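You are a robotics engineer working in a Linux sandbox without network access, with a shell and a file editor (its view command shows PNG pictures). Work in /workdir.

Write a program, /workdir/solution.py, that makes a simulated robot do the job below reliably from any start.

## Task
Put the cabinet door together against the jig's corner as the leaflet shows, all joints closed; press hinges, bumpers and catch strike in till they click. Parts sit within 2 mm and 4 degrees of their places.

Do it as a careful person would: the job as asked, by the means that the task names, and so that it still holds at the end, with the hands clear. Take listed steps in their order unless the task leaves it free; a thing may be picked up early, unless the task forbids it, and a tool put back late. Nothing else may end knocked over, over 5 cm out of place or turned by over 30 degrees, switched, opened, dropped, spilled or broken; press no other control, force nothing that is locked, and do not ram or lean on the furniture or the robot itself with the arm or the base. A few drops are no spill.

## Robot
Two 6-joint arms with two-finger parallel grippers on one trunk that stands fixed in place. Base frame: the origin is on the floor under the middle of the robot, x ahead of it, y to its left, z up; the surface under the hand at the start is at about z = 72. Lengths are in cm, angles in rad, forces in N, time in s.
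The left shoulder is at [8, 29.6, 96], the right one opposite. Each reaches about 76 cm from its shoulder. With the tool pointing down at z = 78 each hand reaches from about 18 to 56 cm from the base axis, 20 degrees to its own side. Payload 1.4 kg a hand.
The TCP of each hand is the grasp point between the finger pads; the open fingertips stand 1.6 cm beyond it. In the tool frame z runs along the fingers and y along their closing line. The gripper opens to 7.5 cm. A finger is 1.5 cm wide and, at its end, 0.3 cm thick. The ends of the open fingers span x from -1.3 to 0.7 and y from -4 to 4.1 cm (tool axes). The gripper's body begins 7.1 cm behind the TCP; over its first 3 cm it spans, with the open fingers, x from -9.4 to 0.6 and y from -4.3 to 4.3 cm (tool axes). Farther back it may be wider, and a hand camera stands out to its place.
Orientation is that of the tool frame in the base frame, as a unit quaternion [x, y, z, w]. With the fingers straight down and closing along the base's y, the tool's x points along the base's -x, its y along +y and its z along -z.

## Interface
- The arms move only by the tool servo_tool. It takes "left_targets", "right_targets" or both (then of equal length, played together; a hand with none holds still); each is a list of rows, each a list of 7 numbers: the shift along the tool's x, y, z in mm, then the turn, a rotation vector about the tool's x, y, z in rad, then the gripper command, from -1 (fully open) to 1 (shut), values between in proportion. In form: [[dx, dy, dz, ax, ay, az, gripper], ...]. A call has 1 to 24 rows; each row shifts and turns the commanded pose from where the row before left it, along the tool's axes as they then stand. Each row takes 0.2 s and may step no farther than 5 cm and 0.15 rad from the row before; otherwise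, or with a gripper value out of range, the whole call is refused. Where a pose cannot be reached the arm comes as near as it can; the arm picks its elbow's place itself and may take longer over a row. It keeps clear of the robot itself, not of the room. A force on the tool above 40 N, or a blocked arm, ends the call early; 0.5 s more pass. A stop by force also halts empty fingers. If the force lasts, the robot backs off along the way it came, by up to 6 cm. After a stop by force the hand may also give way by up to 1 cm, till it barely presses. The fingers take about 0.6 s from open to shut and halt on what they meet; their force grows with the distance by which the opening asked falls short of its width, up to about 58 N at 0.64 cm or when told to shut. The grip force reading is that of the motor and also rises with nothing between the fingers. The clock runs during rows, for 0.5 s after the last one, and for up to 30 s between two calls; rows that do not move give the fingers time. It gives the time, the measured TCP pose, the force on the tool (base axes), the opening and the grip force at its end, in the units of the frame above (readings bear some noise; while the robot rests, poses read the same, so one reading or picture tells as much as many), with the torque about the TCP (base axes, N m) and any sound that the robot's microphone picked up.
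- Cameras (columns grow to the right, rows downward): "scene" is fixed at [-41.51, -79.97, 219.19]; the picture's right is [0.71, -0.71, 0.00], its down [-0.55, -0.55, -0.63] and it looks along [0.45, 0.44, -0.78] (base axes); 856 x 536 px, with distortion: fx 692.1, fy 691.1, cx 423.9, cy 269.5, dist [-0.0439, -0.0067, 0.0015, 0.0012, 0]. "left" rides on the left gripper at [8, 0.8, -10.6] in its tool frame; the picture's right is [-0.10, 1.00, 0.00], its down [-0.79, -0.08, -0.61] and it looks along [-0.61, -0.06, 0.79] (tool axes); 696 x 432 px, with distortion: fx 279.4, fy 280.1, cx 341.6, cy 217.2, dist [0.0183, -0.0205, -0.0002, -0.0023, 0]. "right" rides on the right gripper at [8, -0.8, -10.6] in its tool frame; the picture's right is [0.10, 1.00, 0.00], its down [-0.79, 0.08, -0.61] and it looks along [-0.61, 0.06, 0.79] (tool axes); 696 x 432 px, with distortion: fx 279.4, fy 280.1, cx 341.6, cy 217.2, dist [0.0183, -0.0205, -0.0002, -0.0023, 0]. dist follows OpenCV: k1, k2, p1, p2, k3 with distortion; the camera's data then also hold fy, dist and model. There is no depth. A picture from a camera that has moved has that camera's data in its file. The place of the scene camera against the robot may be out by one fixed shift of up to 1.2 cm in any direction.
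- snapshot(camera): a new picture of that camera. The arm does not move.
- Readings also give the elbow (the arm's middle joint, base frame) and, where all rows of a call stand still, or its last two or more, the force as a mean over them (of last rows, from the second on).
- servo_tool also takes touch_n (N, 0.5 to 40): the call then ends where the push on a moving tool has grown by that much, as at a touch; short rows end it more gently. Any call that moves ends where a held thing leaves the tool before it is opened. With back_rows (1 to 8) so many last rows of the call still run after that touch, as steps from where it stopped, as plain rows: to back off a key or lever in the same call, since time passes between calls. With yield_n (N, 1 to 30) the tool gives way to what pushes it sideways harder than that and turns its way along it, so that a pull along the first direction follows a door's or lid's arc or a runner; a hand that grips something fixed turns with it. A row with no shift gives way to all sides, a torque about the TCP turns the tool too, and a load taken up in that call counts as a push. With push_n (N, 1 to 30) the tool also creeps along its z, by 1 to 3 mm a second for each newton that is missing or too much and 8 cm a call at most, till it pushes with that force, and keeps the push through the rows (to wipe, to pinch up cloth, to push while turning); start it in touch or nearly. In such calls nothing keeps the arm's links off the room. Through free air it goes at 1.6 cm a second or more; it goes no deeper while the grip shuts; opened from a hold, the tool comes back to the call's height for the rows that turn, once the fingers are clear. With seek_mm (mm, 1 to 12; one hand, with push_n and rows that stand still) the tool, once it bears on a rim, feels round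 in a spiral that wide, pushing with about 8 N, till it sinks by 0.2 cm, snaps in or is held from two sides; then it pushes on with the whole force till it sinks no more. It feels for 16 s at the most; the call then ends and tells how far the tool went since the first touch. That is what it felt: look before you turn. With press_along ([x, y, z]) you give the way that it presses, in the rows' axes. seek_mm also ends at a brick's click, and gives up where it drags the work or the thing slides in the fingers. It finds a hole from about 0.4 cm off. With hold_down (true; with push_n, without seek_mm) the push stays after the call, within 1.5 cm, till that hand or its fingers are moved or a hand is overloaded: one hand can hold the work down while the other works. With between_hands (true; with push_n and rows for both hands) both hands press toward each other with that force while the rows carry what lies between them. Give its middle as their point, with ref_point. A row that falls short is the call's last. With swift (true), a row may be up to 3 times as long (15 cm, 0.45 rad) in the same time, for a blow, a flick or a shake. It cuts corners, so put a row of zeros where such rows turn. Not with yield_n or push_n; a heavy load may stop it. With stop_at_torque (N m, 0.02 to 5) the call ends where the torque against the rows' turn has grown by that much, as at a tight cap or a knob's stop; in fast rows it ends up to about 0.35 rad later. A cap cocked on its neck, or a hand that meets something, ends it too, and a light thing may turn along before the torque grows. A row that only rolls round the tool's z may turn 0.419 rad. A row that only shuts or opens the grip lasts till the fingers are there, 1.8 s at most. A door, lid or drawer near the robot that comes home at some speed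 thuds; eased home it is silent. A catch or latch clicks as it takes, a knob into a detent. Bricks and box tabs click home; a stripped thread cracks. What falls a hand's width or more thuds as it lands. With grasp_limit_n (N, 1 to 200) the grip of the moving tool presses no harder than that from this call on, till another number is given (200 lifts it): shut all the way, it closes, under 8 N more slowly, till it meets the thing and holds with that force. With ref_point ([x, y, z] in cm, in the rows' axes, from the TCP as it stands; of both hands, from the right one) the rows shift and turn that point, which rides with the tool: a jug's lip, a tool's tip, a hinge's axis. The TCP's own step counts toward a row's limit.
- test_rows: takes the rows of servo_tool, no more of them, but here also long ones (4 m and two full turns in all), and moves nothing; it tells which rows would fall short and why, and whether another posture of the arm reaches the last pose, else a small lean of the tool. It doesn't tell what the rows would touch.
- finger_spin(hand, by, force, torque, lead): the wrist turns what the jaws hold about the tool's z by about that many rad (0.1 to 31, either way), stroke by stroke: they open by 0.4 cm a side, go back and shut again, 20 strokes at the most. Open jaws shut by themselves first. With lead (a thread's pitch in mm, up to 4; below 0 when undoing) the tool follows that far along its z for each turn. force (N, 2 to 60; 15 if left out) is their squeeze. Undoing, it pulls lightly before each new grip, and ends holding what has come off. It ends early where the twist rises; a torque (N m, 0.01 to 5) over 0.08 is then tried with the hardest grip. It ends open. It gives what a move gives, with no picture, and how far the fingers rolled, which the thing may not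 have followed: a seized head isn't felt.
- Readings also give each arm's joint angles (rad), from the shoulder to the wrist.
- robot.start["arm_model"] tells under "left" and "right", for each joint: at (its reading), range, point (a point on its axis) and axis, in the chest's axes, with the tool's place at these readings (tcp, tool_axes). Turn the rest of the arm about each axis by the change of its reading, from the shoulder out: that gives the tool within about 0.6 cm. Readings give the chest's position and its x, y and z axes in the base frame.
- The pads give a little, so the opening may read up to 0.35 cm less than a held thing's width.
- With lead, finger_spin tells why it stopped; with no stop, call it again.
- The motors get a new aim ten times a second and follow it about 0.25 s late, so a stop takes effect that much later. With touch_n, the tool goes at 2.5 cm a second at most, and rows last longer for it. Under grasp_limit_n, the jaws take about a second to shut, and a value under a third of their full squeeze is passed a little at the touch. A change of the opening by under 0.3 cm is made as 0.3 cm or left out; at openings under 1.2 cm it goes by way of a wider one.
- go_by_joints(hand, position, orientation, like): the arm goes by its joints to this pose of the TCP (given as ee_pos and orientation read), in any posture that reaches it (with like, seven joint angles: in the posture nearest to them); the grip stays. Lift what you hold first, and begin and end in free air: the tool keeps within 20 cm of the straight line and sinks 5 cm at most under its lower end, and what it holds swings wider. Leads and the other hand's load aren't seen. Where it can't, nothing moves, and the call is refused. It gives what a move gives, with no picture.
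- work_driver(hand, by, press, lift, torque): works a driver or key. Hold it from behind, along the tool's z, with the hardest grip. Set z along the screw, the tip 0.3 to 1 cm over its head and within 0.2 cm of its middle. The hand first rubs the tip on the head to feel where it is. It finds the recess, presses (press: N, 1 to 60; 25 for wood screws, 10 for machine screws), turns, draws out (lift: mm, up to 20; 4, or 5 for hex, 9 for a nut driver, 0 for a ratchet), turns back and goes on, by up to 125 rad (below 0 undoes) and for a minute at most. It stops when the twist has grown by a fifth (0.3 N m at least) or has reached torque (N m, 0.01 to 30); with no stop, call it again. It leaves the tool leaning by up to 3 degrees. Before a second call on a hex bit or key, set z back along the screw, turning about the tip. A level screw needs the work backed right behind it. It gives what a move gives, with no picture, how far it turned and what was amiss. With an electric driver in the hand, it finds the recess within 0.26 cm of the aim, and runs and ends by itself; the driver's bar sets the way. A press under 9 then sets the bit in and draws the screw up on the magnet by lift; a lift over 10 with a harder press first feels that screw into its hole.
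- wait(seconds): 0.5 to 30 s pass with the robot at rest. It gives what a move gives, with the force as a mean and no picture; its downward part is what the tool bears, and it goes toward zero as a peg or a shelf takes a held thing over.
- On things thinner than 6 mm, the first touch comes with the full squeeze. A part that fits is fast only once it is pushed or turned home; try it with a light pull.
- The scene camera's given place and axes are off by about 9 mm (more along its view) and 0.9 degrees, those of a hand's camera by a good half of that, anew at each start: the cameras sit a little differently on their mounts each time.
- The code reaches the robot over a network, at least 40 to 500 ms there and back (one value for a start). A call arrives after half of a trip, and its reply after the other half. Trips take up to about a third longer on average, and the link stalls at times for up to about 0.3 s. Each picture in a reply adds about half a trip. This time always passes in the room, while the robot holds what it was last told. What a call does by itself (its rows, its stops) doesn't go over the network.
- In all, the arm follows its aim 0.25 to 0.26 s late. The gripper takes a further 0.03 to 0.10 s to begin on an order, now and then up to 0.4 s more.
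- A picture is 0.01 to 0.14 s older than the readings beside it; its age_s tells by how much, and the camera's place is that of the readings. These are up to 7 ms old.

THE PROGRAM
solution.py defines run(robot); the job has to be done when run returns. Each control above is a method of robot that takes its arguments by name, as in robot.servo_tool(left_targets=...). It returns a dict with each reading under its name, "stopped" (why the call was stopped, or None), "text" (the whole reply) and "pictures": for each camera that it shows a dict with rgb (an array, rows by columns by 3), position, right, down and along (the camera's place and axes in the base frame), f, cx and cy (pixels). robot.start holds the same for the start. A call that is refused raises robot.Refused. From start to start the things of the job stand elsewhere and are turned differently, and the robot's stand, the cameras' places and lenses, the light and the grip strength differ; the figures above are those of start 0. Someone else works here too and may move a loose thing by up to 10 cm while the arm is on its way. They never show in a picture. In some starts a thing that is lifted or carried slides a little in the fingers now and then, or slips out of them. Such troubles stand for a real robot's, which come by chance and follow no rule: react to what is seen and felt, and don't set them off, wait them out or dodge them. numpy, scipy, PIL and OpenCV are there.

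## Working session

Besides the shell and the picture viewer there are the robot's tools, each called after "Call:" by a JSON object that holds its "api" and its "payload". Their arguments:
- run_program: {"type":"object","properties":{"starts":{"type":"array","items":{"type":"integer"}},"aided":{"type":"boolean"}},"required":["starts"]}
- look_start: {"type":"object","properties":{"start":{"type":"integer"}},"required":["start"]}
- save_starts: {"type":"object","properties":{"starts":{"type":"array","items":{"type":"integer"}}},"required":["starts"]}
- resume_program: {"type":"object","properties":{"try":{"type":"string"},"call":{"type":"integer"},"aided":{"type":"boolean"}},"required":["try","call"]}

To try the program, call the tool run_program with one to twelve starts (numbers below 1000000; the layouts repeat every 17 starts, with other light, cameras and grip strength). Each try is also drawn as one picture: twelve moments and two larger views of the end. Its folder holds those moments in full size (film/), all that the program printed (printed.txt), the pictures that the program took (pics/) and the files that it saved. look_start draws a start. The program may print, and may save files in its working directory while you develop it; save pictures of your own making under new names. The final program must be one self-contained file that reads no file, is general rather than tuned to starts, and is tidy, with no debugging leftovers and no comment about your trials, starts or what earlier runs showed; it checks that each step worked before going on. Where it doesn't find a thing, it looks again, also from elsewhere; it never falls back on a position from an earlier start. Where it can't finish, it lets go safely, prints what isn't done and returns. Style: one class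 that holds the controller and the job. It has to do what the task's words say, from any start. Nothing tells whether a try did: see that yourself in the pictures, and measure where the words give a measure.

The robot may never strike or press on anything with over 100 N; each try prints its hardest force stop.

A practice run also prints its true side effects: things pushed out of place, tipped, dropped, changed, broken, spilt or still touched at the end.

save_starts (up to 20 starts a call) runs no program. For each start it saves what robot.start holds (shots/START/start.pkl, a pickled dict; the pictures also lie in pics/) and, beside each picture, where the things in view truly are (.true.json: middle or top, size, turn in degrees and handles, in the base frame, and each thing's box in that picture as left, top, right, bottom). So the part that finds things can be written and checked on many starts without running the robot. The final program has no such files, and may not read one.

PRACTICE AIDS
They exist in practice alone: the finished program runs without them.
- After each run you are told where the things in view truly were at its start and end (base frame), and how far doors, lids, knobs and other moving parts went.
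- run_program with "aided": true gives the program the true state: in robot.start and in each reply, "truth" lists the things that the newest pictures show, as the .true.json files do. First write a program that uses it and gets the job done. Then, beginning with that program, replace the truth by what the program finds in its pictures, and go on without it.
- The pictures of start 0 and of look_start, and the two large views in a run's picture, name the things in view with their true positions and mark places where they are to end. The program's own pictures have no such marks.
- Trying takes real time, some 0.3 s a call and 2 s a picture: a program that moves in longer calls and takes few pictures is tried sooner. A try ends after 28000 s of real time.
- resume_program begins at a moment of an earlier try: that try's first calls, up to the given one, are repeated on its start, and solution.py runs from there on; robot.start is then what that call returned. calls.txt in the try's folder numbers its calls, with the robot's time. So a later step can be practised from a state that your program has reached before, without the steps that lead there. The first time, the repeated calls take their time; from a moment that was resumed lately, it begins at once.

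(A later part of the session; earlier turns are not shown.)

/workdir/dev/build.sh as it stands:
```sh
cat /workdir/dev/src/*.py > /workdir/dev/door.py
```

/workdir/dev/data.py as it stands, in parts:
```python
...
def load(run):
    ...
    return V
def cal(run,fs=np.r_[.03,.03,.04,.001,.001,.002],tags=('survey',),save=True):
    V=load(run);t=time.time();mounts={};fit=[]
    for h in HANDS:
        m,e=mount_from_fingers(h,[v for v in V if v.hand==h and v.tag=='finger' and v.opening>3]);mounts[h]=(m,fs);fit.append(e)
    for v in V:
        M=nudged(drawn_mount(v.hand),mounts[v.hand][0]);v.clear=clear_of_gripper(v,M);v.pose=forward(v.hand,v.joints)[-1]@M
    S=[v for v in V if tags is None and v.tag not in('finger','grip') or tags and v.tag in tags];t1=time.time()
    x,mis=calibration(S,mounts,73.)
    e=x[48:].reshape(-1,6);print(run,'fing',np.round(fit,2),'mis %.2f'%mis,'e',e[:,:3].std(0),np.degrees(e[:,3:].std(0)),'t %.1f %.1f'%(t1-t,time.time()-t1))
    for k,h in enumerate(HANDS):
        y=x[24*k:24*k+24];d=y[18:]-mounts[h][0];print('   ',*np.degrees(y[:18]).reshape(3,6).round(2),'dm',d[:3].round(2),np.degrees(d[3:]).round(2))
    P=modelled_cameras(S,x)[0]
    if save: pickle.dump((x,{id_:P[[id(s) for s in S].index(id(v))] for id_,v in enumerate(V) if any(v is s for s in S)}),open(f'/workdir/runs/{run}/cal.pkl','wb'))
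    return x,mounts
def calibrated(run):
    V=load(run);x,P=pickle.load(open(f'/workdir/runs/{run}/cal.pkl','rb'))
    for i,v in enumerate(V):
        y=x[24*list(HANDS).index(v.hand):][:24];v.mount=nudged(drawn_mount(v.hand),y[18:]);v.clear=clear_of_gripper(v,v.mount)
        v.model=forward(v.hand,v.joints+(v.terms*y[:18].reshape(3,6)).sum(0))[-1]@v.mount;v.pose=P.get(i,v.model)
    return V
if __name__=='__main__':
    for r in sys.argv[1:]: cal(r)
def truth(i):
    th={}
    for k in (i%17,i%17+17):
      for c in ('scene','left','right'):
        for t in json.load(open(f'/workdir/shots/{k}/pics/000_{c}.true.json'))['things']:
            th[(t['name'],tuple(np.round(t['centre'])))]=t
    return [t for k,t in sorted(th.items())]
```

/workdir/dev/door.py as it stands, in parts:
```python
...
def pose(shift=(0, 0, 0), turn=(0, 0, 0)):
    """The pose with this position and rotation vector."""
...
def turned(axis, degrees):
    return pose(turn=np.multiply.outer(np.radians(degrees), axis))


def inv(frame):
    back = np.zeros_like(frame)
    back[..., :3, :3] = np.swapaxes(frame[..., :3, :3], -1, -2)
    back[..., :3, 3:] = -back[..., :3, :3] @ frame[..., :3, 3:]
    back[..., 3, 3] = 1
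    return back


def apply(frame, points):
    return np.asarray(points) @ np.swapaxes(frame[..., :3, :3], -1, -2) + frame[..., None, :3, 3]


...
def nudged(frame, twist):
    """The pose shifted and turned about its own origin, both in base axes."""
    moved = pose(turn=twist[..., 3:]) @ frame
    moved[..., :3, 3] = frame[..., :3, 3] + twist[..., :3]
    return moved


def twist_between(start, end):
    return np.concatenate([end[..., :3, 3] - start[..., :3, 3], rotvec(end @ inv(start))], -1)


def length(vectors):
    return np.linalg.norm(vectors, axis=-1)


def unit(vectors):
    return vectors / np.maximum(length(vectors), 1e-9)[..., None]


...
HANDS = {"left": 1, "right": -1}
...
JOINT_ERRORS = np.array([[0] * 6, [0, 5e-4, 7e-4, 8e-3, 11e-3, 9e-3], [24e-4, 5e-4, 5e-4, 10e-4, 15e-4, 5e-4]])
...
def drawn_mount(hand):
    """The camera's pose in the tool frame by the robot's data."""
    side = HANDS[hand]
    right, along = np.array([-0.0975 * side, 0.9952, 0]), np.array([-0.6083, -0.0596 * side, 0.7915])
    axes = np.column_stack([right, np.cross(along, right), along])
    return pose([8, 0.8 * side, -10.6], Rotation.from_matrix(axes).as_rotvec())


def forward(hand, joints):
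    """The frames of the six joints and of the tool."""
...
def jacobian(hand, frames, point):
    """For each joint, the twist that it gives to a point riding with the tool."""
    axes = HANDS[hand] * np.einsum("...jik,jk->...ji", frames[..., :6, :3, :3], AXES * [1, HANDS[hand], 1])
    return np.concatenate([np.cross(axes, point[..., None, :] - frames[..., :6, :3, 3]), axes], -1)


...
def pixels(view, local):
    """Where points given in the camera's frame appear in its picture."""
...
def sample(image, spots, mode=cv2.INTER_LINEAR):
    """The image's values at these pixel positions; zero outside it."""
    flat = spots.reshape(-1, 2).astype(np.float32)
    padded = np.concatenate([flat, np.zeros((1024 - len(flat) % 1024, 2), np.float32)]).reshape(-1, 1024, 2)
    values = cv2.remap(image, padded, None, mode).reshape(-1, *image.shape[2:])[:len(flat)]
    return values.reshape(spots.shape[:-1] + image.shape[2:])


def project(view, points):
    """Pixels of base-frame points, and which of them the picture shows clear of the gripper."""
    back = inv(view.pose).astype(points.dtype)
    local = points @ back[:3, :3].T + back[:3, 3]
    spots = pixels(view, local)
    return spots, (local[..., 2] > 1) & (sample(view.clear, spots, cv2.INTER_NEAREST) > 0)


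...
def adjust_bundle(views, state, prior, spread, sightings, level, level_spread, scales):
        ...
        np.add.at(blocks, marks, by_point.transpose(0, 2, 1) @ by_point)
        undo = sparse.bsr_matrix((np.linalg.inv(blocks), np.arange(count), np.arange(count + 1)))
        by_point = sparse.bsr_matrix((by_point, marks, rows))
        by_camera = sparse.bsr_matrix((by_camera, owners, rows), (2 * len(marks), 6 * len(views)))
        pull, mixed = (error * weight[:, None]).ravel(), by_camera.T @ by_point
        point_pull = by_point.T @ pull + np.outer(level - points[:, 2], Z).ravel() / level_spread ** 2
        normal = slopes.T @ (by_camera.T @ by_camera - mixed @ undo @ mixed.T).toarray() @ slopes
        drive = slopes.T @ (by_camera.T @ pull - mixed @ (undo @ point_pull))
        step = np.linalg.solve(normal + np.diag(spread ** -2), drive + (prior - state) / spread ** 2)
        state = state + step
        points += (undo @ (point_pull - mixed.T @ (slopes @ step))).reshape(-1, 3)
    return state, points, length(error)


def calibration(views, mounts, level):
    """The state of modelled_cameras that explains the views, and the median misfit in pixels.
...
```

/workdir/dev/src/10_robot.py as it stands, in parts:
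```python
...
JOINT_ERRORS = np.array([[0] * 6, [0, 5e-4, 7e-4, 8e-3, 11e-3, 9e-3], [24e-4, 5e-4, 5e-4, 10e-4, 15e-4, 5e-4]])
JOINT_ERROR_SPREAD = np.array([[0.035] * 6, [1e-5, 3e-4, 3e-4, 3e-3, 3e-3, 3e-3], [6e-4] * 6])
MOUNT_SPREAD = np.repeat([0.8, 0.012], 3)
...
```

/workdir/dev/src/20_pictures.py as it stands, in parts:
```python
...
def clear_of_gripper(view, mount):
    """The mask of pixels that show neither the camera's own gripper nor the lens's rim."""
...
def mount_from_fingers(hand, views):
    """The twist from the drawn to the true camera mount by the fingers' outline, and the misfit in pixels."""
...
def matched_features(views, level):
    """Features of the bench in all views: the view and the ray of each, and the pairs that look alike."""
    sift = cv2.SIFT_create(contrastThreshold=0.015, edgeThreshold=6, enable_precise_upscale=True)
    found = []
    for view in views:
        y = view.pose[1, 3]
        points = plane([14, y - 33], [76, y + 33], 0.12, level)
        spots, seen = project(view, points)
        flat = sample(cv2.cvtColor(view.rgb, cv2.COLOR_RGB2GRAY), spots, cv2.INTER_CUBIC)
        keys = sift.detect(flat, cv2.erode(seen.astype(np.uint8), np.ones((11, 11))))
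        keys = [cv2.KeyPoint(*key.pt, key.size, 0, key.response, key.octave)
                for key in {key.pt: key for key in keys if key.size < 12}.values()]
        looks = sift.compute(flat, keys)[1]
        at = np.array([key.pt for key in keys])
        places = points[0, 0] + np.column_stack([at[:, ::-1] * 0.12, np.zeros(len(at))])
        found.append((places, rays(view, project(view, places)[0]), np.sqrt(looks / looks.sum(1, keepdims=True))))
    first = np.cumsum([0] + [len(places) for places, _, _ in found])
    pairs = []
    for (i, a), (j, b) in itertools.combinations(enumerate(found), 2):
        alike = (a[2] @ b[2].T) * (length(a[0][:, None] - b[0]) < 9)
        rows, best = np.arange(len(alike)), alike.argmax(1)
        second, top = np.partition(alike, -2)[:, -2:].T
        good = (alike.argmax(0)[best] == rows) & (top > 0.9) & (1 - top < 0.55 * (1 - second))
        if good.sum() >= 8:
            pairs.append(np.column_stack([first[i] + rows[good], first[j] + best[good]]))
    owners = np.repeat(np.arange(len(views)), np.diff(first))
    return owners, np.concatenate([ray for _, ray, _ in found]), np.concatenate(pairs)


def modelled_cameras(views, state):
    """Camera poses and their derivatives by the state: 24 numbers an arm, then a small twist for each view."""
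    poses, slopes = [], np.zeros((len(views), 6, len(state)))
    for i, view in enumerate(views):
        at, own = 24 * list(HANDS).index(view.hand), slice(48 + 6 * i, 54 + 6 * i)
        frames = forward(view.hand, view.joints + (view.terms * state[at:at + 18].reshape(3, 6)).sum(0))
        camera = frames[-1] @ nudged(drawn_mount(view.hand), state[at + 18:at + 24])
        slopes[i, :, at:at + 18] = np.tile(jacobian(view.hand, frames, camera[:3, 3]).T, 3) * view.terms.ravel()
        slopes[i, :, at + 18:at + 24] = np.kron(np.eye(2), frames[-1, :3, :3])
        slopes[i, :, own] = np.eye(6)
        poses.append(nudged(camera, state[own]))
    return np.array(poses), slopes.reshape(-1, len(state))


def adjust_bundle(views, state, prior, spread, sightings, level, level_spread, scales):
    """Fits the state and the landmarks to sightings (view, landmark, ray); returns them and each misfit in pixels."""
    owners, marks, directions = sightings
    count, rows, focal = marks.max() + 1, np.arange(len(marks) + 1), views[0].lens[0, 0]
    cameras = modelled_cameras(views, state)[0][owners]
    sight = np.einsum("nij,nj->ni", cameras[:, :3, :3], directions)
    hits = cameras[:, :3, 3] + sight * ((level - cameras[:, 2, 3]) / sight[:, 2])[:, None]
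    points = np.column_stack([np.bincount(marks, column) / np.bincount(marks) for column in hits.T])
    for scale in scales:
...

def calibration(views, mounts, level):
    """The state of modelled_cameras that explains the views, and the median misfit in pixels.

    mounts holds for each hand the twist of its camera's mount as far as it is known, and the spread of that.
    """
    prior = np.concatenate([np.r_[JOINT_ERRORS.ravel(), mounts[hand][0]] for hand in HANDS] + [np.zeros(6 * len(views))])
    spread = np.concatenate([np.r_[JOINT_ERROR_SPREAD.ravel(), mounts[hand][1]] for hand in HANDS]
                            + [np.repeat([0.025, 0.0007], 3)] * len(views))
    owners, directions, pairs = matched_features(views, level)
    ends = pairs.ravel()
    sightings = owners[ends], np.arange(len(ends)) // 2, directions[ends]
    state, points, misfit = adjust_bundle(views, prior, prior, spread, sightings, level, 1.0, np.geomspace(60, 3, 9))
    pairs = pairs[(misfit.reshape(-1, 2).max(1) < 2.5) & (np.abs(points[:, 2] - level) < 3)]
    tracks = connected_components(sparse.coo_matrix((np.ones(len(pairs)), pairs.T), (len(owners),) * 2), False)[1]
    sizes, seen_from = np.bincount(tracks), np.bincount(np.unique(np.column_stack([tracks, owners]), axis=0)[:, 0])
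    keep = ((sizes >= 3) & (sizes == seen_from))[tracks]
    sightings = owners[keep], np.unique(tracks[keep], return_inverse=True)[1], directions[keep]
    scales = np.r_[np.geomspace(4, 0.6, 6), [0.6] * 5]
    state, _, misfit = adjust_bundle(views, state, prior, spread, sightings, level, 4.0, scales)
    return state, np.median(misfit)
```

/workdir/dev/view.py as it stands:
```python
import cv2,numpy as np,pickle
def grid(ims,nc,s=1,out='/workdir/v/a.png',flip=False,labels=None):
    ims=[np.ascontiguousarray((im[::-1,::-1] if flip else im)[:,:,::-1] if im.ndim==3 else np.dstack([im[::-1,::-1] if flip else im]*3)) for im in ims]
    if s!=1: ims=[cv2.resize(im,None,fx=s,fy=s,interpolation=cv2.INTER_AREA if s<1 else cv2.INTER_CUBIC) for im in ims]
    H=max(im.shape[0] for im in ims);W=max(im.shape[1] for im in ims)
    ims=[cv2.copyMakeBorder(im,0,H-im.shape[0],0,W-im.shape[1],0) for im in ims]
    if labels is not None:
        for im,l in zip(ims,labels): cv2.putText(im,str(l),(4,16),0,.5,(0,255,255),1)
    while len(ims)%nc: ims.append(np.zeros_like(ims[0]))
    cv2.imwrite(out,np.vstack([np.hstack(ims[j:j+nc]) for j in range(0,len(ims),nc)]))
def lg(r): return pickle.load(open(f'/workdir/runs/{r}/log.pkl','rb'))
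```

View /workdir/v/a.png

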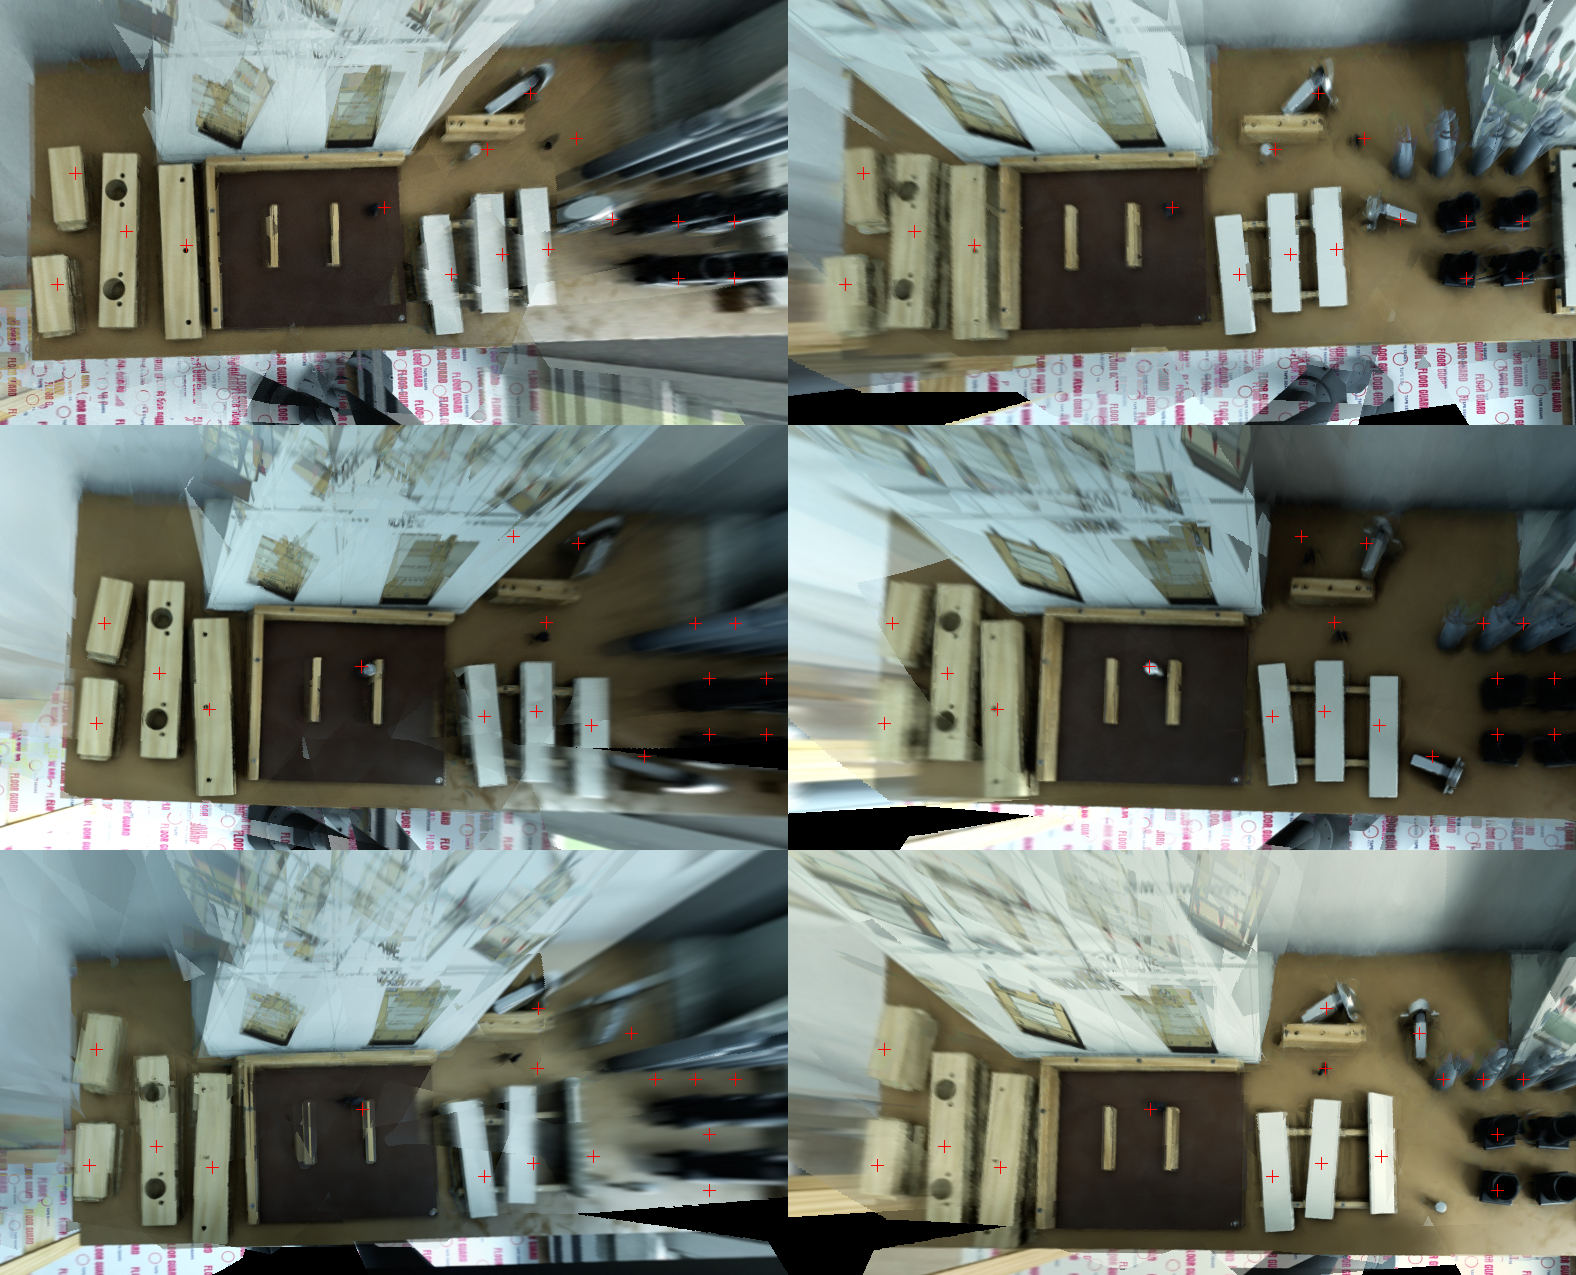

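```bash
cd /workdir/dev; cat > src/25_fit.py <<'E'
# ---------------------------------------------------------------- fitting a part's edges to pictures

def rim(corners, spacing=0.45, trim=0.25):
    """Points and directions along a polygon's sides. Seen from above, the part lies to their left."""
    corners, rows = np.asarray(corners, float), []
    for start, end in zip(corners, np.roll(corners, -1, 0)):
        span = length(end - start)
        places = np.linspace(trim, span - trim, int(span / spacing) + 1) if span > 3 * trim else [span / 2]
        rows += [[start + (end - start) * place / span, (end - start) / span] for place in places]
    return np.array(rows)


def silhouette(view, pieces, local):
    """Points and directions, in the part's frame, along the outline of its convex pieces at this pose."""
    flats = [pixels(view, apply(local, piece)) for piece in pieces]
    hulls = [cv2.convexHull(flat, clockwise=True, returnPoints=False)[:, 0] for flat in flats]
    rows = []
    for i, (piece, flat, hull) in enumerate(zip(pieces, flats, hulls)):
        ring = np.append(hull, hull[0])
        travelled = np.r_[0, np.cumsum(length(np.diff(flat[ring], axis=0)))]
        marks = np.arange(1, travelled[-1], max(3, travelled[-1] / 60))
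        side = np.searchsorted(travelled, marks) - 1
        direction = np.diff(piece[ring], axis=0)[side]
        points = piece[ring[side]] + direction * ((marks - travelled[side]) / np.diff(travelled)[side])[:, None]
        spots, outside = pixels(view, apply(local, points)), np.ones(len(points), bool)
        for j, other in enumerate(hulls):
            if j != i:
                corners = flats[j][other]
                inward = unit(np.roll(corners, -1, 0) - corners)[:, ::-1] * [1, -1]
                outside &= ((spots[:, None] - corners) * inward).sum(2).min(1) < -1
        rows.append(np.stack([points, unit(direction)], 1)[outside])
    return np.concatenate(rows)


def edge_matches(view, shape, frame, reach):
    """Looks across each visible edge of the model, this many cm either way, for steps in the picture's colour.

    Returns the edges' points, pixels and outward normals, and for each its steps' offsets and strengths.
    """
    local = inv(view.pose) @ frame
    edges = silhouette(view, shape.pieces, local) if shape.rims is None else shape.rims
    points = apply(frame, edges[:, 0])
    spots, seen = project(view, points)
    along = unit(project(view, apply(frame, edges[:, 0] + 0.05 * edges[:, 1]))[0] - spots)
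    normals = along[:, ::-1] * [-1, 1]
    span = np.clip(reach * view.lens[0, 0] / length(local[:3, 3]), 3, 24)
    offsets = np.arange(-round(span) - 1, round(span) + 1.1, 0.5)
    lines = spots[:, None] + normals[:, None] * offsets[:, None]
    profile = np.mean([sample(view.rgb, lines + along[:, None] * k) for k in (-1.2, 0, 1.2)], 0)
    steps = (profile[:, 3:] - profile[:, :-3]) / 1.5
    slope = length(steps) if shape.tint is None else np.maximum(-steps @ shape.tint, 0.3 * length(steps))
    before, peak, after = slope[:, :-2], slope[:, 1:-1], slope[:, 2:]
    strength = peak ** 3 / (peak ** 3 + 8 ** 3) * (peak >= before) * (peak > after)
    strength *= sample(view.clear, lines[:, 2:-3], cv2.INTER_NEAREST)
    if shape.rims is not None:
        strength[:, 1:] *= np.cumprod(1 - 0.6 * strength, 1)[:, :-1]
    found = offsets[2:-3] + 0.25 + 0.25 * np.clip((after - before) / (2 * peak - before - after + 1e-6), -1, 1)
    return edges[seen, 0], spots[seen], normals[seen], found[seen], strength[seen]


def fit_edges(shape, guess, views, freedom, reach=0.6):
    """The pose near the guess at which the shape's edges lie on the pictures', and the share of them that do.

    The rows of freedom are the twists by which the guess may be off.
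    """
    state = np.zeros(len(freedom))
    for span, blurs in ((reach, (0.6, 0.4, 0.25)), (reach / 2, (0.3, 0.15, 0.1)), (0.15, (0.1, 0.1))):
        matches = [edge_matches(view, shape, nudged(guess, state @ freedom), span) for view in views]
        for blur in blurs:
            frame, normal, drive, hits = nudged(guess, state @ freedom), np.eye(len(state)), -state, []
            for view, (points, spots, normals, found, strength) in zip(views, matches):
                if not len(points):
                    continue
                moved = apply(nudged(frame, np.r_[[0 * freedom[0]], 0.01 * freedom]), points)
                across = ((pixels(view, apply(inv(view.pose), moved)) - spots) * normals).sum(2)
                scale = view.lens[0, 0] / length(moved[0] - view.pose[:3, 3])
                gaps = found - across[0, :, None]
                likely = strength * np.exp(-0.5 * (gaps / np.maximum(blur * span * scale, 0.8)[:, None]) ** 2)
                weight = likely.sum(1) / (likely.sum(1) + 0.1) / (1 + (0.06 * scale) ** 2)
                error = (likely * gaps).sum(1) / (likely.sum(1) + 1e-9)
                slopes = (across[1:] - across[0]) / 0.01
                normal, drive = normal + slopes * weight @ slopes.T, drive + slopes @ (weight * error)
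                hits.append(np.minimum(2 * (strength * (np.abs(gaps) < np.maximum(1.2, 0.07 * scale)[:, None])).sum(1), 1))
            state = state + np.linalg.solve(normal, drive)
    hits = np.concatenate(hits + [np.zeros(5)])
    return nudged(guess, state @ freedom), hits.mean()


def freedom(shift, height, tilt, yaw):
    """How far a pose may be off: level shift and height in cm, tilt and yaw in degrees."""
    return np.diag([shift, shift, height, *np.radians([tilt, tilt, yaw])])


E
sh build.sh; cat >> data.py <<'E'
def draw(v,shape,T,im=None,col=(255,0,0),s=1):
    im=cv2.resize(v.rgb,None,fx=s,fy=s,interpolation=cv2.INTER_CUBIC) if im is None else im
    e=silhouette(v,shape.pieces,inv(v.pose)@T) if shape.rims is None else shape.rims
    sp,ok=project(v,apply(T,e[:,0]))
    for p in (sp[ok]+.5)*s-.5: cv2.circle(im,tuple(np.round(p*4).astype(int)),4,col,-1,shift=2)
    return im
E
cat > t4.py <<'E'
from data import *
def rect(a,b,z): return SimpleNamespace(rims=rim([[-a/2,-b/2,z],[a/2,-b/2,z],[a/2,b/2,z],[-a/2,b/2,z]]),tint=np.array([.6,.6,.4]))
SH={'hinge stile':rect(28,5.5,.95),'catch stile':rect(28,5.5,.95),'door rail':rect(5,12,.95),'door plank':rect(19.3,4.3,.3)}
for i in map(int,sys.argv[1:]):
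  A=calibrated(f'007_start{i}');x=pickle.load(open(f'../runs/007_start{i}/cal.pkl','rb'))[0]
  for k,h in enumerate(HANDS):
    V=[v for v in A if v.tag=='survey' and v.hand==h];c=np.array([6,30*HANDS[h],0]);out=[]
    TT=[t for t in truth(i) if t['name'] in SH and t['tilt']==0 and (t['name']=='door plank')==(k==1)]
    best=None
    for a in np.arange(-3,3.1,1):
        G=pose(c)@turned(Z,a)@pose(-c);t=TT[0];r=fit_edges(SH[t['name']],G@pose(t['centre'])@turned(Z,t['yaw']),V,freedom(1,.1,.2,2))
        if best is None or r[1]>best[0]: best=(r[1],G)
    P=[];Q=[]
    for t in TT:
        T0=pose(t['centre'])@turned(Z,t['yaw']);T,q=fit_edges(SH[t['name']],best[1]@T0,V,freedom(1,.3,.3,2),1.);w=twist_between(T0,T)
        out.append(np.r_[w[:3],np.degrees(w[5]),q]);P.append(T0[:3,3]);Q.append(w)
    P=np.array(P);Q=np.array(Q);J=np.cross(Z,P-c)[:,:2].ravel();a=J@Q[:,:2].ravel()/(J@J)
    print(i,h,'j0 %.2f'%(-HANDS[h]*np.degrees(x[24*k])),'rot by pos %.2f'%np.degrees(a),'by yaw %.2f'%np.degrees(Q[:,5].mean()),'res',(Q[:,:2]-a*J.reshape(-1,2)).mean(0).round(2),'z',Q[:,2].round(2),'q',np.array(out)[:,4].round(2))
E
(python t4.py 0 1 2 3 4 5 >o1.txt & python t4.py 6 7 8 9 10 11 >o2.txt; wait); cat o1.txt o2.txt
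```

```text
0 left j0 1.27 rot by pos 1.07 by yaw 0.59 res [-0.36 -0.3 ] z [-0.31 -0.26  0.01 -0.38] q [0.81 0.75 0.33 0.97]
0 right j0 -0.09 rot by pos 0.83 by yaw 0.51 res [-0.19 -0.07] z [-0.14 -0.21 -0.24] q [0.84 0.88 0.91]
1 left j0 -1.50 rot by pos 0.51 by yaw 0.16 res [ 0.15 -0.01] z [-0.29 -0.55 -0.01  0.4 ] q [0.47 0.85 0.32 0.41]
1 right j0 -1.61 rot by pos -0.58 by yaw -1.37 res [0.64 0.17] z [-0.81 -0.79] q [0.63 0.66]
2 left j0 -1.46 rot by pos -0.78 by yaw -1.12 res [-0.01  0.02] z [-0.13 -0.04 -0.41 -0.11] q [0.97 0.92 0.96 0.96]
2 right j0 -0.12 rot by pos -0.65 by yaw -0.82 res [-0.91 -0.1 ] z [-0.08 -0.06 -0.07] q [0.72 0.63 0.76]
3 left j0 -0.10 rot by pos 0.16 by yaw -0.14 res [-0.5  -0.07] z [-0.07 -0.08 -0.35 -0.16] q [0.98 0.96 0.93 0.96]
3 right j0 -0.02 rot by pos -0.17 by yaw -0.11 res [0.5  0.02] z [-0.47 -0.51] q [0.66 0.61]
4 left j0 -0.76 rot by pos -0.69 by yaw -0.80 res [0.31 0.03] z [-0.42 -0.33 -0.69 -0.5 ] q [0.99 0.94 0.9  0.98]
4 right j0 0.03 rot by pos -0.75 by yaw -0.58 res [-0.44 -0.01] z [-0.49 -0.52] q [0.96 0.91]
5 left j0 1.54 rot by pos -0.03 by yaw 0.95 res [0.75 0.22] z [-0.87  0.28 -0.71 -0.95] q [0.95 0.23 0.39 0.97]
5 right j0 -0.46 rot by pos -1.08 by yaw -0.32 res [0.34 0.24] z [-0.23 -0.23] q [0.72 0.81]
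6 left j0 -2.12 rot by pos -1.93 by yaw -2.21 res [0.34 0.01] z [-0.3  -0.28 -0.63 -0.25] q [0.99 0.98 0.96 0.96]
6 right j0 -1.96 rot by pos -1.77 by yaw -1.76 res [-0.11 -0.02] z [-0.37 -0.5  -0.35] q [0.7  0.68 0.6 ]
7 left j0 0.98 rot by pos 1.06 by yaw 0.93 res [-0.44 -0.03] z [-0.57 -0.41 -0.92 -0.61] q [0.99 0.98 0.88 0.99]
7 right j0 0.46 rot by pos 1.16 by yaw 1.02 res [0.39 0.02] z [-0.49 -0.47 -0.53] q [0.86 0.75 0.8 ]
8 left j0 -2.66 rot by pos -1.39 by yaw -2.14 res [0.17 0.12] z [ 0.17  0.2  -0.    0.14] q [0.96 0.9  0.97 0.95]
8 right j0 -1.25 rot by pos -1.77 by yaw -2.01 res [0.3  0.14] z [ 0.05  0.05 -0.  ] q [0.5  0.44 0.52]
9 left j0 1.07 rot by pos 1.07 by yaw 1.00 res [ 0.07 -0.01] z [-0.2  -0.22 -0.73 -0.27] q [0.86 0.56 0.57 0.79]
9 right j0 0.99 rot by pos 1.68 by yaw 0.98 res [-0.73 -0.37] z [-0.11 -0.2  -0.2 ] q [0.83 0.8  0.79]
10 left j0 1.42 rot by pos 2.11 by yaw 1.43 res [-0.58 -0.31] z [-0.22 -0.14 -0.36 -0.21] q [0.98 0.93 0.95 0.97]
10 right j0 1.77 rot by pos 1.06 by yaw 1.78 res [0.71 0.4 ] z [-0.15 -0.19 -0.2 ] q [0.81 0.8  0.82]
11 left j0 -0.32 rot by pos -1.66 by yaw -1.00 res [0.32 0.19] z [-0.62 -0.58 -0.93 -0.72] q [0.99 0.98 0.92 0.99]
11 right j0 -0.51 rot by pos -0.86 by yaw -0.84 res [-0.28 -0.3 ] z [-0.35 -0.36] q [0.77 0.84]
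```

```bash
cd /workdir/dev; sed -i 's/level, 4.0, scales/level, 100.0, scales/' src/20_pictures.py; sh build.sh;  (python data.py 007_start{0,1,2,3,4,5} > w1.txt &  python data.py 007_start{6,7,8,9,10,11} > w2.txt; wait); (python t4.py 0 1 2 3 4 5 >o1.txt & python t4.py 6 7 8 9 10 11 >o2.txt; wait); cat o1.txt o2.txt; cat w1.txt w2.txt | grep dm | cut -c1-45 | paste - -
```

```text
0 left j0 1.26 rot by pos 1.03 by yaw 0.63 res [-0.38 -0.28] z [-0.22 -0.18 -0.46 -0.29] q [0.79 0.76 0.92 0.97]
0 right j0 -0.09 rot by pos 0.83 by yaw 0.49 res [-0.19 -0.07] z [-0.07 -0.14 -0.17] q [0.86 0.89 0.91]
1 left j0 -1.50 rot by pos 0.51 by yaw 0.15 res [ 0.15 -0.01] z [-0.29 -0.54 -0.01  0.41] q [0.47 0.84 0.32 0.41]
1 right j0 -1.61 rot by pos -0.57 by yaw -1.36 res [0.64 0.17] z [-0.81 -0.79] q [0.63 0.66]
2 left j0 -1.48 rot by pos -0.80 by yaw -1.13 res [-0.02  0.02] z [-0.03  0.06 -0.3  -0.01] q [0.97 0.92 0.96 0.96]
2 right j0 -0.11 rot by pos -0.53 by yaw -0.78 res [-1.13 -0.18] z [0.03 0.04 0.03] q [0.75 0.77 0.76]
3 left j0 -0.10 rot by pos 0.15 by yaw -0.14 res [-0.51 -0.08] z [ 0.03  0.02 -0.23 -0.05] q [0.98 0.96 0.93 0.96]
3 right j0 -0.02 rot by pos -0.17 by yaw -0.10 res [0.51 0.02] z [-0.51 -0.56] q [0.66 0.6 ]
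4 left j0 -0.77 rot by pos -0.70 by yaw -0.81 res [0.31 0.03] z [-0.34 -0.25 -0.59 -0.41] q [0.99 0.93 0.9  0.99]
4 right j0 0.03 rot by pos -0.74 by yaw -0.58 res [-0.45 -0.01] z [-0.41 -0.44] q [0.96 0.91]
5 left j0 -0.19 rot by pos -1.76 by yaw -0.30 res [0.68 0.32] z [-0.22 -0.32 -0.56 -0.3 ] q [0.81 0.63 0.93 0.97]
5 right j0 -0.99 rot by pos -1.62 by yaw -0.85 res [0.33 0.24] z [-0.14 -0.14] q [0.71 0.81]
6 left j0 -2.40 rot by pos -2.23 by yaw -2.50 res [0.34 0.01] z [-0.09 -0.07 -0.36 -0.05] q [0.99 0.98 0.97 0.96]
6 right j0 -2.00 rot by pos -1.80 by yaw -1.80 res [-0.08 -0.02] z [-0.28 -0.41 -0.26] q [0.7  0.67 0.61]
7 left j0 0.98 rot by pos 1.06 by yaw 0.93 res [-0.44 -0.03] z [-0.54 -0.39 -0.89 -0.59] q [0.99 0.98 0.87 0.99]
7 right j0 0.46 rot by pos 1.16 by yaw 1.03 res [0.4  0.02] z [-0.47 -0.45 -0.51] q [0.86 0.75 0.81]
8 left j0 -2.66 rot by pos -1.40 by yaw -2.14 res [0.16 0.12] z [0.26 0.29 0.1  0.23] q [0.96 0.9  0.97 0.96]
8 right j0 -1.23 rot by pos -1.75 by yaw -1.99 res [0.31 0.14] z [0.14 0.14 0.08] q [0.5  0.43 0.5 ]
9 left j0 1.07 rot by pos 1.07 by yaw 1.01 res [ 0.06 -0.01] z [-0.17 -0.2  -0.7  -0.24] q [0.86 0.56 0.57 0.79]
9 right j0 0.99 rot by pos 1.68 by yaw 0.99 res [-0.73 -0.37] z [-0.09 -0.18 -0.18] q [0.83 0.8  0.79]
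10 left j0 1.42 rot by pos 2.11 by yaw 1.43 res [-0.59 -0.31] z [-0.17 -0.09 -0.31 -0.17] q [0.98 0.93 0.95 0.97]
10 right j0 1.78 rot by pos 1.07 by yaw 1.78 res [0.71 0.4 ] z [-0.11 -0.15 -0.16] q [0.81 0.8  0.82]
11 left j0 -0.34 rot by pos -1.67 by yaw -0.99 res [0.3  0.18] z [-0.39 -0.37 -0.68 -0.48] q [0.99 0.98 0.92 0.99]
11 right j0 -0.49 rot by pos -0.83 by yaw -0.84 res [-0.29 -0.3 ] z [-0.13 -0.15] q [0.75 0.84]
    [-1.26  0.13  0.45  0.63 -1.33  0.58] [0.	    [-0.09  0.3  -0.24 -0.25 -2.17 -3.05] [0.
    [ 1.5   0.62  0.07 -2.29  2.33 -0.18] [0.	    [-1.61  1.02 -0.11  0.78 -1.47  5.32] [0.
    [ 1.48 -0.28 -0.36  0.05  1.53  0.04] [0.	    [-0.11  0.54 -0.62  2.65  1.87  0.28] [0.
    [ 0.1   0.04 -0.66  1.27 -0.09 -2.87] [0.	    [-0.02  0.61  0.27  3.51 -0.18 -3.89] [0.
    [ 0.77  0.19 -0.26 -1.43 -0.01 -1.26] [0.	    [ 0.03  0.19  0.39 -0.5   1.58 -0.59] [0.
    [ 0.19  0.21 -0.53 -3.84 -0.54  4.83] [0.	    [-0.99 -0.3   0.15 -2.12  0.28  1.03] [0.
    [ 2.4   0.4  -0.68 -0.93  0.44  0.21] [0.	    [-2.    0.02  0.76  1.7  -1.22 -5.28] [0.
    [-0.98  0.93 -0.27 -0.06 -0.11 -0.57] [0.	    [ 0.46  0.27 -0.11 -2.11 -0.66  2.87] [0.
    [ 2.66 -0.54 -0.41  0.04  2.22 -3.17] [0.	    [-1.23 -0.06 -0.22  4.14  0.91  0.72] [0.
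    [-1.07  0.16  0.62  3.03  0.18  1.03] [0.	    [ 0.99  0.94 -0.84  1.75 -0.22 -1.35] [0.
    [-1.42  0.27 -0.32  1.16  0.54  2.17] [0.	    [ 1.78 -0.02 -0.71 -2.24  0.16 -0.02] [0.
    [ 0.34  0.04  0.12 -2.48 -2.21 -0.92] [0.	    [-0.49  0.02  0.03 -0.57  1.19 -1.03] [0.
```

```bash
cd /workdir/dev; cat > ev1.py <<'E'
from data import *
import door,inspect
src=inspect.getsource(adjust_bundle).replace("        step = np.linalg.solve","        STASH[:]=[(by_camera.T @ by_camera - mixed @ undo @ mixed.T).toarray(),by_camera.T @ pull - mixed @ (undo @ point_pull),cameras]\n        step = np.linalg.solve")
door.STASH=[];exec(src,door.__dict__)
out=[]
for r in sys.argv[2:]:
    A=calibrated(r) if os.path.exists(f'../runs/{r}/cal.pkl') else (cal(r),calibrated(r))[1]
    for h in HANDS:
        V=[v for v in A if v.hand==h and v.tag not in('finger','grip')];m=twist_between(drawn_mount(h),V[0].mount)
        for v in V: v.pose=forward(h,v.joints)[-1]@v.mount
        x,mis=door.calibration(V,{k:(m,np.r_[.03,.03,.04,.001,.001,.002]) for k in HANDS},73.)
        out.append((r,h,x,[(v.joints,v.terms) for v in V],m,list(door.STASH)));print(r,h,mis,flush=True)
pickle.dump(out,open(sys.argv[1],'wb'))
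E
(python ev1.py e1.pkl 007_start{0,1,2,3,4,5} 005_start14 006_start16 >o1.txt & python ev1.py e2.pkl 007_start{6,7,8,9,10,11} 005_start26 005_start16 >o2.txt; wait); cat o1.txt o2.txt | grep -v '^ ' | cut -c1-40 | paste - - - -
cat > ev2.py <<'E'
from data import *
D=pickle.load(open('e1.pkl','rb'))+pickle.load(open('e2.pkl','rb'));P=[]
for r,h,x,JT,m,(H,g,C) in D:
    n=len(JT);G={};z=[]
    def add(k,i,cols): G.setdefault(k,np.zeros((n,6,cols.shape[1])))[i]=cols
    for i,(q,t) in enumerate(JT):
        F=forward(h,q+(t*JOINT_ERRORS).sum(0));c=F[-1]@nudged(drawn_mount(h),m);z.append(twist_between(c,C[i]));J=jacobian(h,F,c[:3,3]).T
        add('big',i,J[:,:3]);add('wrist',i,J[:,3:]);add('comp_big',i,(J*t[1])[:,1:3]);add('comp_w',i,(J*t[1])[:,3:]);add('play',i,J*t[2])
        add('mount',i,np.kron(np.eye(2),F[-1,:3,:3])*np.r_[.03,.03,.04,.001,.001,.002])
        add('base',i,np.eye(6)[:,:3]);add('btilt',i,np.r_[np.cross(np.eye(3)[:2],c[:3,3]-F[0,:3,3]).T,np.eye(3)[:,:2]])
        add('gain',i,J*(q-[0,.4,1.8,1,1.57,0]))
        add('len',i,np.r_[np.array([unit(F[k+1,:3,3]-F[k,:3,3]) for k in range(4)]).T,np.zeros((3,4))])
        add('offs',i,np.r_[np.concatenate([F[k,:3,:3] for k in range(5)],1),np.zeros((3,15))])
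        add('tilt',i,np.concatenate([np.r_[np.cross(F[k,:3,:3].T,c[:3,3]-F[k+1,:3,3]).T,F[k,:3,:3]] for k in range(5)],1))
        add('wlen',i,np.r_[F[-1,:3,:3],np.zeros((3,3))])
        for k in range(6):
            if i==0:G['e%d'%k]=np.zeros((n,6,n))
            G['e%d'%k][i,:,i]=J[:,k]
    G={k:v.reshape(6*n,-1) for k,v in G.items()};G['et']=np.diag(np.tile([1,1,1,0,0,0.],n));G['er']=np.diag(np.tile([0,0,0,1,1,1.],n))
    z=np.concatenate(z);w,U=np.linalg.eigh(H);keep=np.arange(len(w))>=7;L=(U[:,keep]*np.sqrt(np.maximum(w[keep],1e-9))).T
    y=L@z+(U[:,keep]/np.sqrt(np.maximum(w[keep],1e-9))).T@g
    P.append((y,{k:(L@v)@(L@v).T for k,v in G.items()}))
S=dict(big=.008,wrist=.035,comp_big=3e-4,comp_w=3e-3,play=6e-4,mount=1,et=.015,er=.0005,gain=.001,len=.05,offs=.02,tilt=.001,wlen=.03,**{'e%d'%k:.0003 for k in range(6)},noise=1)
K=list(S)
def f(l):
    c=0;gr=np.zeros(len(K))
    for y,G in P:
        G['noise']=np.eye(len(y));C=sum(np.exp(2*a)*G[k] for a,k in zip(l,K));Ci=np.linalg.inv(C);a=Ci@y;c+=y@a+np.linalg.slogdet(C)[1];M=Ci-np.outer(a,a)
        gr+=[2*np.exp(2*b)*(M*G[k]).sum() for b,k in zip(l,K)]
    return c,gr
r=optimize.minimize(f,np.log(list(S.values())),jac=True,method='L-BFGS-B',options=dict(maxiter=60))
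for i,k in enumerate(K):
    l=r.x.copy();l[i]-=5;print(k,'%.5f'%np.exp(r.x[i]),'gain %.1f'%(f(l)[0]-r.fun))
E
python ev2.py
```

```text
007_start0 left 0.20198355753185768	007_start0 right 0.2426852221216203	007_start1 left 0.25350371507899544	007_start1 right 0.2394275780124387
007_start2 left 0.22954286638804278	007_start2 right 0.29375694111948236	007_start3 left 0.2692367739808582	007_start3 right 0.29036502414317045
007_start4 left 0.22316088044051596	007_start4 right 0.24348485259992125	007_start5 left 0.18478391401808558	007_start5 right 0.2921995392308585
005_start14 fing [0.15 0.19] mis 0.34 e 	005_start14 left 0.2851670748118459	005_start14 right 0.38306462815734027	006_start16 left 0.2528438567444369
006_start16 right 0.3689127117568624	007_start6 left 0.1976474656494157	007_start6 right 0.23835088104878827	007_start7 left 0.19389510780845082
007_start7 right 0.2650988459976248	007_start8 left 0.22687248136302693	007_start8 right 0.3026286948415504	007_start9 left 0.2614975248693949
007_start9 right 0.3099073226021304	007_start10 left 0.2577055945114219	007_start10 right 0.2525004824759061	007_start11 left 0.17616422601425916
007_start11 right 0.2347221523085793	005_start26 fing [0.16 0.2 ] mis 0.32 e 	005_start26 left 0.2906023820513514	005_start26 right 0.3269788101093227
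005_start16 fing [0.14 0.16] mis 0.33 e 	005_start16 left 0.2876036058915366	005_start16 right 0.39284523618330475	
big 0.00686 gain 312.3
wrist 0.03549 gain 144939.9
comp_big 0.00000 gain -0.0
comp_w 0.00004 gain -0.0
play 0.00040 gain 90.5
mount 0.00171 gain -0.0
et 0.02103 gain 127.4
er 0.00004 gain -0.0
gain 0.00036 gain 4.6
len 0.02641 gain 3.1
offs 0.00077 gain -0.0
tilt 0.00003 gain -0.0
wlen 0.00023 gain -0.0
e0 0.00076 gain 244.2
e1 0.00031 gain 5.8
e2 0.00025 gain 2.1
e3 0.00085 gain 175.5
e4 0.00077 gain 165.8
e5 0.00060 gain 26.2
noise 0.86634 gain 85025.9
```

```bash
cd /workdir/dev; python - <<'E'
s=open('src/20_pictures.py').read()
a=s.index('def modelled_cameras');b=s.index('def adjust_bundle')
s=s[:a]+'''def modelled_cameras(views, state):
    """Camera poses and their derivatives by the state: the joints' errors, the mount's, then a twist for each view."""
    hand = views[0].hand
    terms = np.array([view.terms for view in views])
    frames = forward(hand, np.array([view.joints for view in views]) + (terms * state[:18].reshape(3, 6)).sum(1))
    cameras = frames[:, -1] @ nudged(drawn_mount(hand), state[18:24])
    by_joints = np.tile(jacobian(hand, frames, cameras[:, :3, 3]).transpose(0, 2, 1), 3) * terms.reshape(-1, 1, 18)
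    slopes = np.concatenate([by_joints, np.kron(np.eye(2), frames[:, -1, :3, :3])], 2).reshape(-1, 24)
    return nudged(cameras, state[24:].reshape(-1, 6)), np.hstack([slopes, np.eye(len(slopes))])


'''+s[b:]
a=s.index('def calibration');b=s.index('    owners, directions, pairs = matched')
s=s[:a]+'''def calibration(views, mount, mount_spread, level):
    """The state of modelled_cameras that explains one arm's views, and the median misfit in pixels."""
    prior = np.r_[JOINT_ERRORS.ravel(), mount, np.zeros(6 * len(views))]
    spread = np.r_[JOINT_ERROR_SPREAD.ravel(), mount_spread, np.tile(np.repeat([0.03, 0.0008], 3), len(views))]
'''+s[b:]
s=s.replace("length(a[0][:, None] - b[0]) < 9","length(a[0][:, None] - b[0]) < 8")
open('src/20_pictures.py','w').write(s)
s=open('src/10_robot.py').read()
s=s.replace("[[0.035] * 6, [1e-5, 3e-4, 3e-4, 3e-3, 3e-3, 3e-3], [6e-4] * 6]","[[1e-4, 0.007, 0.007, 0.035, 0.035, 0.035], [1e-4] * 3 + [1e-3] * 3, [4e-4] * 6]")
open('src/10_robot.py','w').write(s)
s=open('data.py').read()
a=s.index('def cal(');b=s.index("if __name__")
s=s[:a]+'''def cal(run,tags=None):
    V=load(run);out={};P={}
    for h in HANDS:
        t=time.time();m,e=mount_from_fingers(h,[v for v in V if v.hand==h and v.tag=='finger' and v.opening>3]);M=nudged(drawn_mount(h),m)
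        I=[i for i,v in enumerate(V) if v.hand==h and (v.tag not in('finger','grip') if tags is None else v.tag in tags)];S=[V[i] for i in I]
        for v in S: v.clear=clear_of_gripper(v,M);v.pose=forward(h,v.joints)[-1]@M
        x,mis=calibration(S,m,np.r_[.015,.015,.02,.0007,.0007,.001],73.);out[h]=x;P.update(zip(I,modelled_cameras(S,x)[0]))
        print(run,h,'fing %.2f mis %.2f t %.1f'%(e,mis,time.time()-t),np.degrees(x[:6]).round(2),np.degrees(x[12:18]).round(2))
    pickle.dump((out,P),open(f'/workdir/runs/{run}/cal.pkl','wb'))
def calibrated(run):
    V=load(run);x,P=pickle.load(open(f'/workdir/runs/{run}/cal.pkl','rb'))
    for i,v in enumerate(V):
        y=x[v.hand];v.mount=nudged(drawn_mount(v.hand),y[18:24]);v.clear=clear_of_gripper(v,v.mount)
        v.model=forward(v.hand,v.joints+(v.terms*y[:18].reshape(3,6)).sum(0))[-1]@v.mount;v.pose=P.get(i,v.model)
    return V
'''+s[b:]
open('data.py','w').write(s)
s=open('t4.py').read().replace("'j0 %.2f'%(-HANDS[h]*np.degrees(x[24*k])),","")
open('t4.py','w').write(s)
E
sh build.sh;  (python data.py 007_start{0,1,2,3,4,5} 006_start16 > w1.txt &  python data.py 007_start{6,7,8,9,10,11} 006_start1 > w2.txt; wait); cat w1.txt w2.txt | head -14; (python t4.py 0 1 2 3 4 5 >o1.txt & python t4.py 6 7 8 9 10 11 >o2.txt; wait); cat o1.txt o2.txt
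```

```text
007_start0 left fing 0.15 mis 0.20 t 5.0 [ 0.    0.06  0.39  0.72 -1.34  0.58] [0.14 0.03 0.03 0.07 0.08 0.01]
007_start0 right fing 0.18 mis 0.22 t 5.6 [-0.    0.25 -0.19 -0.41 -2.17 -3.01] [0.14 0.03 0.03 0.06 0.08 0.01]
007_start1 left fing 0.13 mis 0.23 t 5.6 [ 0.    0.48  0.18 -2.37  2.3  -0.18] [0.13 0.03 0.03 0.06 0.08 0.03]
007_start1 right fing 0.13 mis 0.24 t 4.8 [ 0.    0.54 -0.06  1.03 -1.51  5.36] [0.12 0.03 0.03 0.06 0.09 0.04]
007_start2 left fing 0.13 mis 0.23 t 5.0 [-0.    0.29 -0.12 -0.5   1.53  0.09] [0.16 0.03 0.03 0.07 0.1  0.02]
007_start2 right fing 0.16 mis 0.27 t 4.8 [-0.   -0.34 -0.55  3.09  1.87  0.31] [0.14 0.03 0.03 0.08 0.09 0.01]
007_start3 left fing 0.14 mis 0.26 t 6.1 [ 0.    0.02 -0.44  1.09 -0.09 -2.88] [0.14 0.03 0.03 0.07 0.08 0.03]
007_start3 right fing 0.20 mis 0.31 t 5.3 [-0.    0.53  0.26  3.61 -0.18 -3.9 ] [0.16 0.03 0.03 0.07 0.1  0.02]
007_start4 left fing 0.15 mis 0.22 t 4.6 [ 0.    0.39 -0.03 -1.75 -0.01 -1.22] [0.13 0.03 0.03 0.06 0.08 0.03]
007_start4 right fing 0.15 mis 0.24 t 5.7 [-0.    0.04  0.18 -0.14  1.57 -0.59] [0.15 0.03 0.03 0.06 0.07 0.01]
007_start5 left fing 0.19 mis 0.18 t 4.1 [ 0.    0.06 -0.36 -4.   -0.54  4.83] [0.14 0.03 0.03 0.05 0.1  0.03]
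007_start5 right fing 0.17 mis 0.28 t 4.2 [-0.   -0.19  0.07 -2.07  0.29  1.02] [0.15 0.03 0.03 0.06 0.1  0.  ]
006_start16 left fing 0.12 mis 0.24 t 8.3 [ 0.    0.8   0.15  0.24 -2.22  0.51] [0.14 0.03 0.03 0.04 0.07 0.05]
006_start16 right fing 0.15 mis 0.40 t 8.6 [ 0.    0.25 -0.48  2.84 -2.11  2.37] [0.09 0.03 0.03 0.07 0.05 0.03]
0 left rot by pos -0.01 by yaw -0.29 res [-0.51 -0.39] z [-0.19 -0.14  0.13 -0.26] q [0.8  0.96 0.31 0.97]
0 right rot by pos 0.94 by yaw 0.56 res [-0.11 -0.03] z [-0.14 -0.21 -0.26] q [0.82 0.86 0.87]
1 left rot by pos 1.62 by yaw 2.25 res [ 0.14 -0.01] z [-0.57 -0.57 -0.15  0.12] q [0.54 0.92 0.26 0.41]
1 right rot by pos 1.49 by yaw 0.27 res [-0.01 -0.08] z [-0.51 -0.44] q [0.63 0.77]
2 left rot by pos 0.67 by yaw 0.32 res [-0.1  0. ] z [-0.41 -0.29 -0.75 -0.39] q [0.97 0.93 0.96 0.96]
2 right rot by pos -0.45 by yaw -0.63 res [-1.18 -0.19] z [0.45 0.46 0.45] q [0.79 0.8  0.81]
3 left rot by pos 0.26 by yaw -0.04 res [-0.55 -0.08] z [-0.01 -0.02 -0.27 -0.1 ] q [0.98 0.96 0.93 0.96]
3 right rot by pos -0.15 by yaw -0.07 res [0.49 0.02] z [-0.43 -0.47] q [0.66 0.62]
4 left rot by pos 0.06 by yaw -0.06 res [0.23 0.03] z [-0.5  -0.41 -0.79 -0.59] q [0.99 0.93 0.9  0.99]
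4 right rot by pos -0.75 by yaw -0.59 res [-0.43 -0.01] z [-0.25 -0.28] q [0.97 0.9 ]
5 left rot by pos -1.26 by yaw -0.12 res [0.44 0.2 ] z [-0.23 -0.35 -0.54 -0.31] q [0.81 0.5  0.94 0.97]
5 right rot by pos -0.64 by yaw 0.12 res [0.36 0.26] z [-0.17 -0.16] q [0.72 0.82]
6 left rot by pos 0.18 by yaw -0.11 res [0.37 0.01] z [-0.11 -0.09 -0.33 -0.06] q [0.99 0.98 0.97 0.96]
6 right rot by pos 0.18 by yaw 0.22 res [-0.07 -0.02] z [-0.23 -0.35 -0.22] q [0.7  0.68 0.6 ]
7 left rot by pos 0.05 by yaw -0.07 res [-0.44 -0.03] z [-0.28 -0.14 -0.56 -0.3 ] q [0.99 0.98 0.89 0.99]
7 right rot by pos 0.77 by yaw 0.53 res [0.41 0.03] z [-0.48 -0.44 -0.5 ] q [0.83 0.81 0.81]
8 left rot by pos 1.28 by yaw 0.51 res [0.11 0.09] z [ 0.03  0.07 -0.15 -0.01] q [0.97 0.9  0.97 0.96]
8 right rot by pos -0.44 by yaw -0.75 res [0.15 0.08] z [0.27 0.25 0.2 ] q [0.51 0.44 0.52]
9 left rot by pos 0.07 by yaw -0.08 res [ 0.   -0.04] z [ 0.02  0.01 -0.5  -0.04] q [0.86 0.57 0.6  0.79]
9 right rot by pos 0.68 by yaw -0.06 res [-0.76 -0.38] z [0.17 0.07 0.09] q [0.83 0.83 0.8 ]
10 left rot by pos 0.40 by yaw -0.08 res [-0.31 -0.15] z [-0.2  -0.1  -0.36 -0.19] q [0.89 0.63 0.61 0.97]
10 right rot by pos -0.81 by yaw 0.06 res [0.79 0.44] z [-0.16 -0.18 -0.19] q [0.8  0.79 0.82]
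11 left rot by pos -1.35 by yaw -0.66 res [0.31 0.18] z [-0.38 -0.36 -0.68 -0.47] q [0.99 0.98 0.91 0.99]
11 right rot by pos -0.33 by yaw -0.42 res [-0.21 -0.22] z [-0.22 -0.24] q [0.7  0.83]
```

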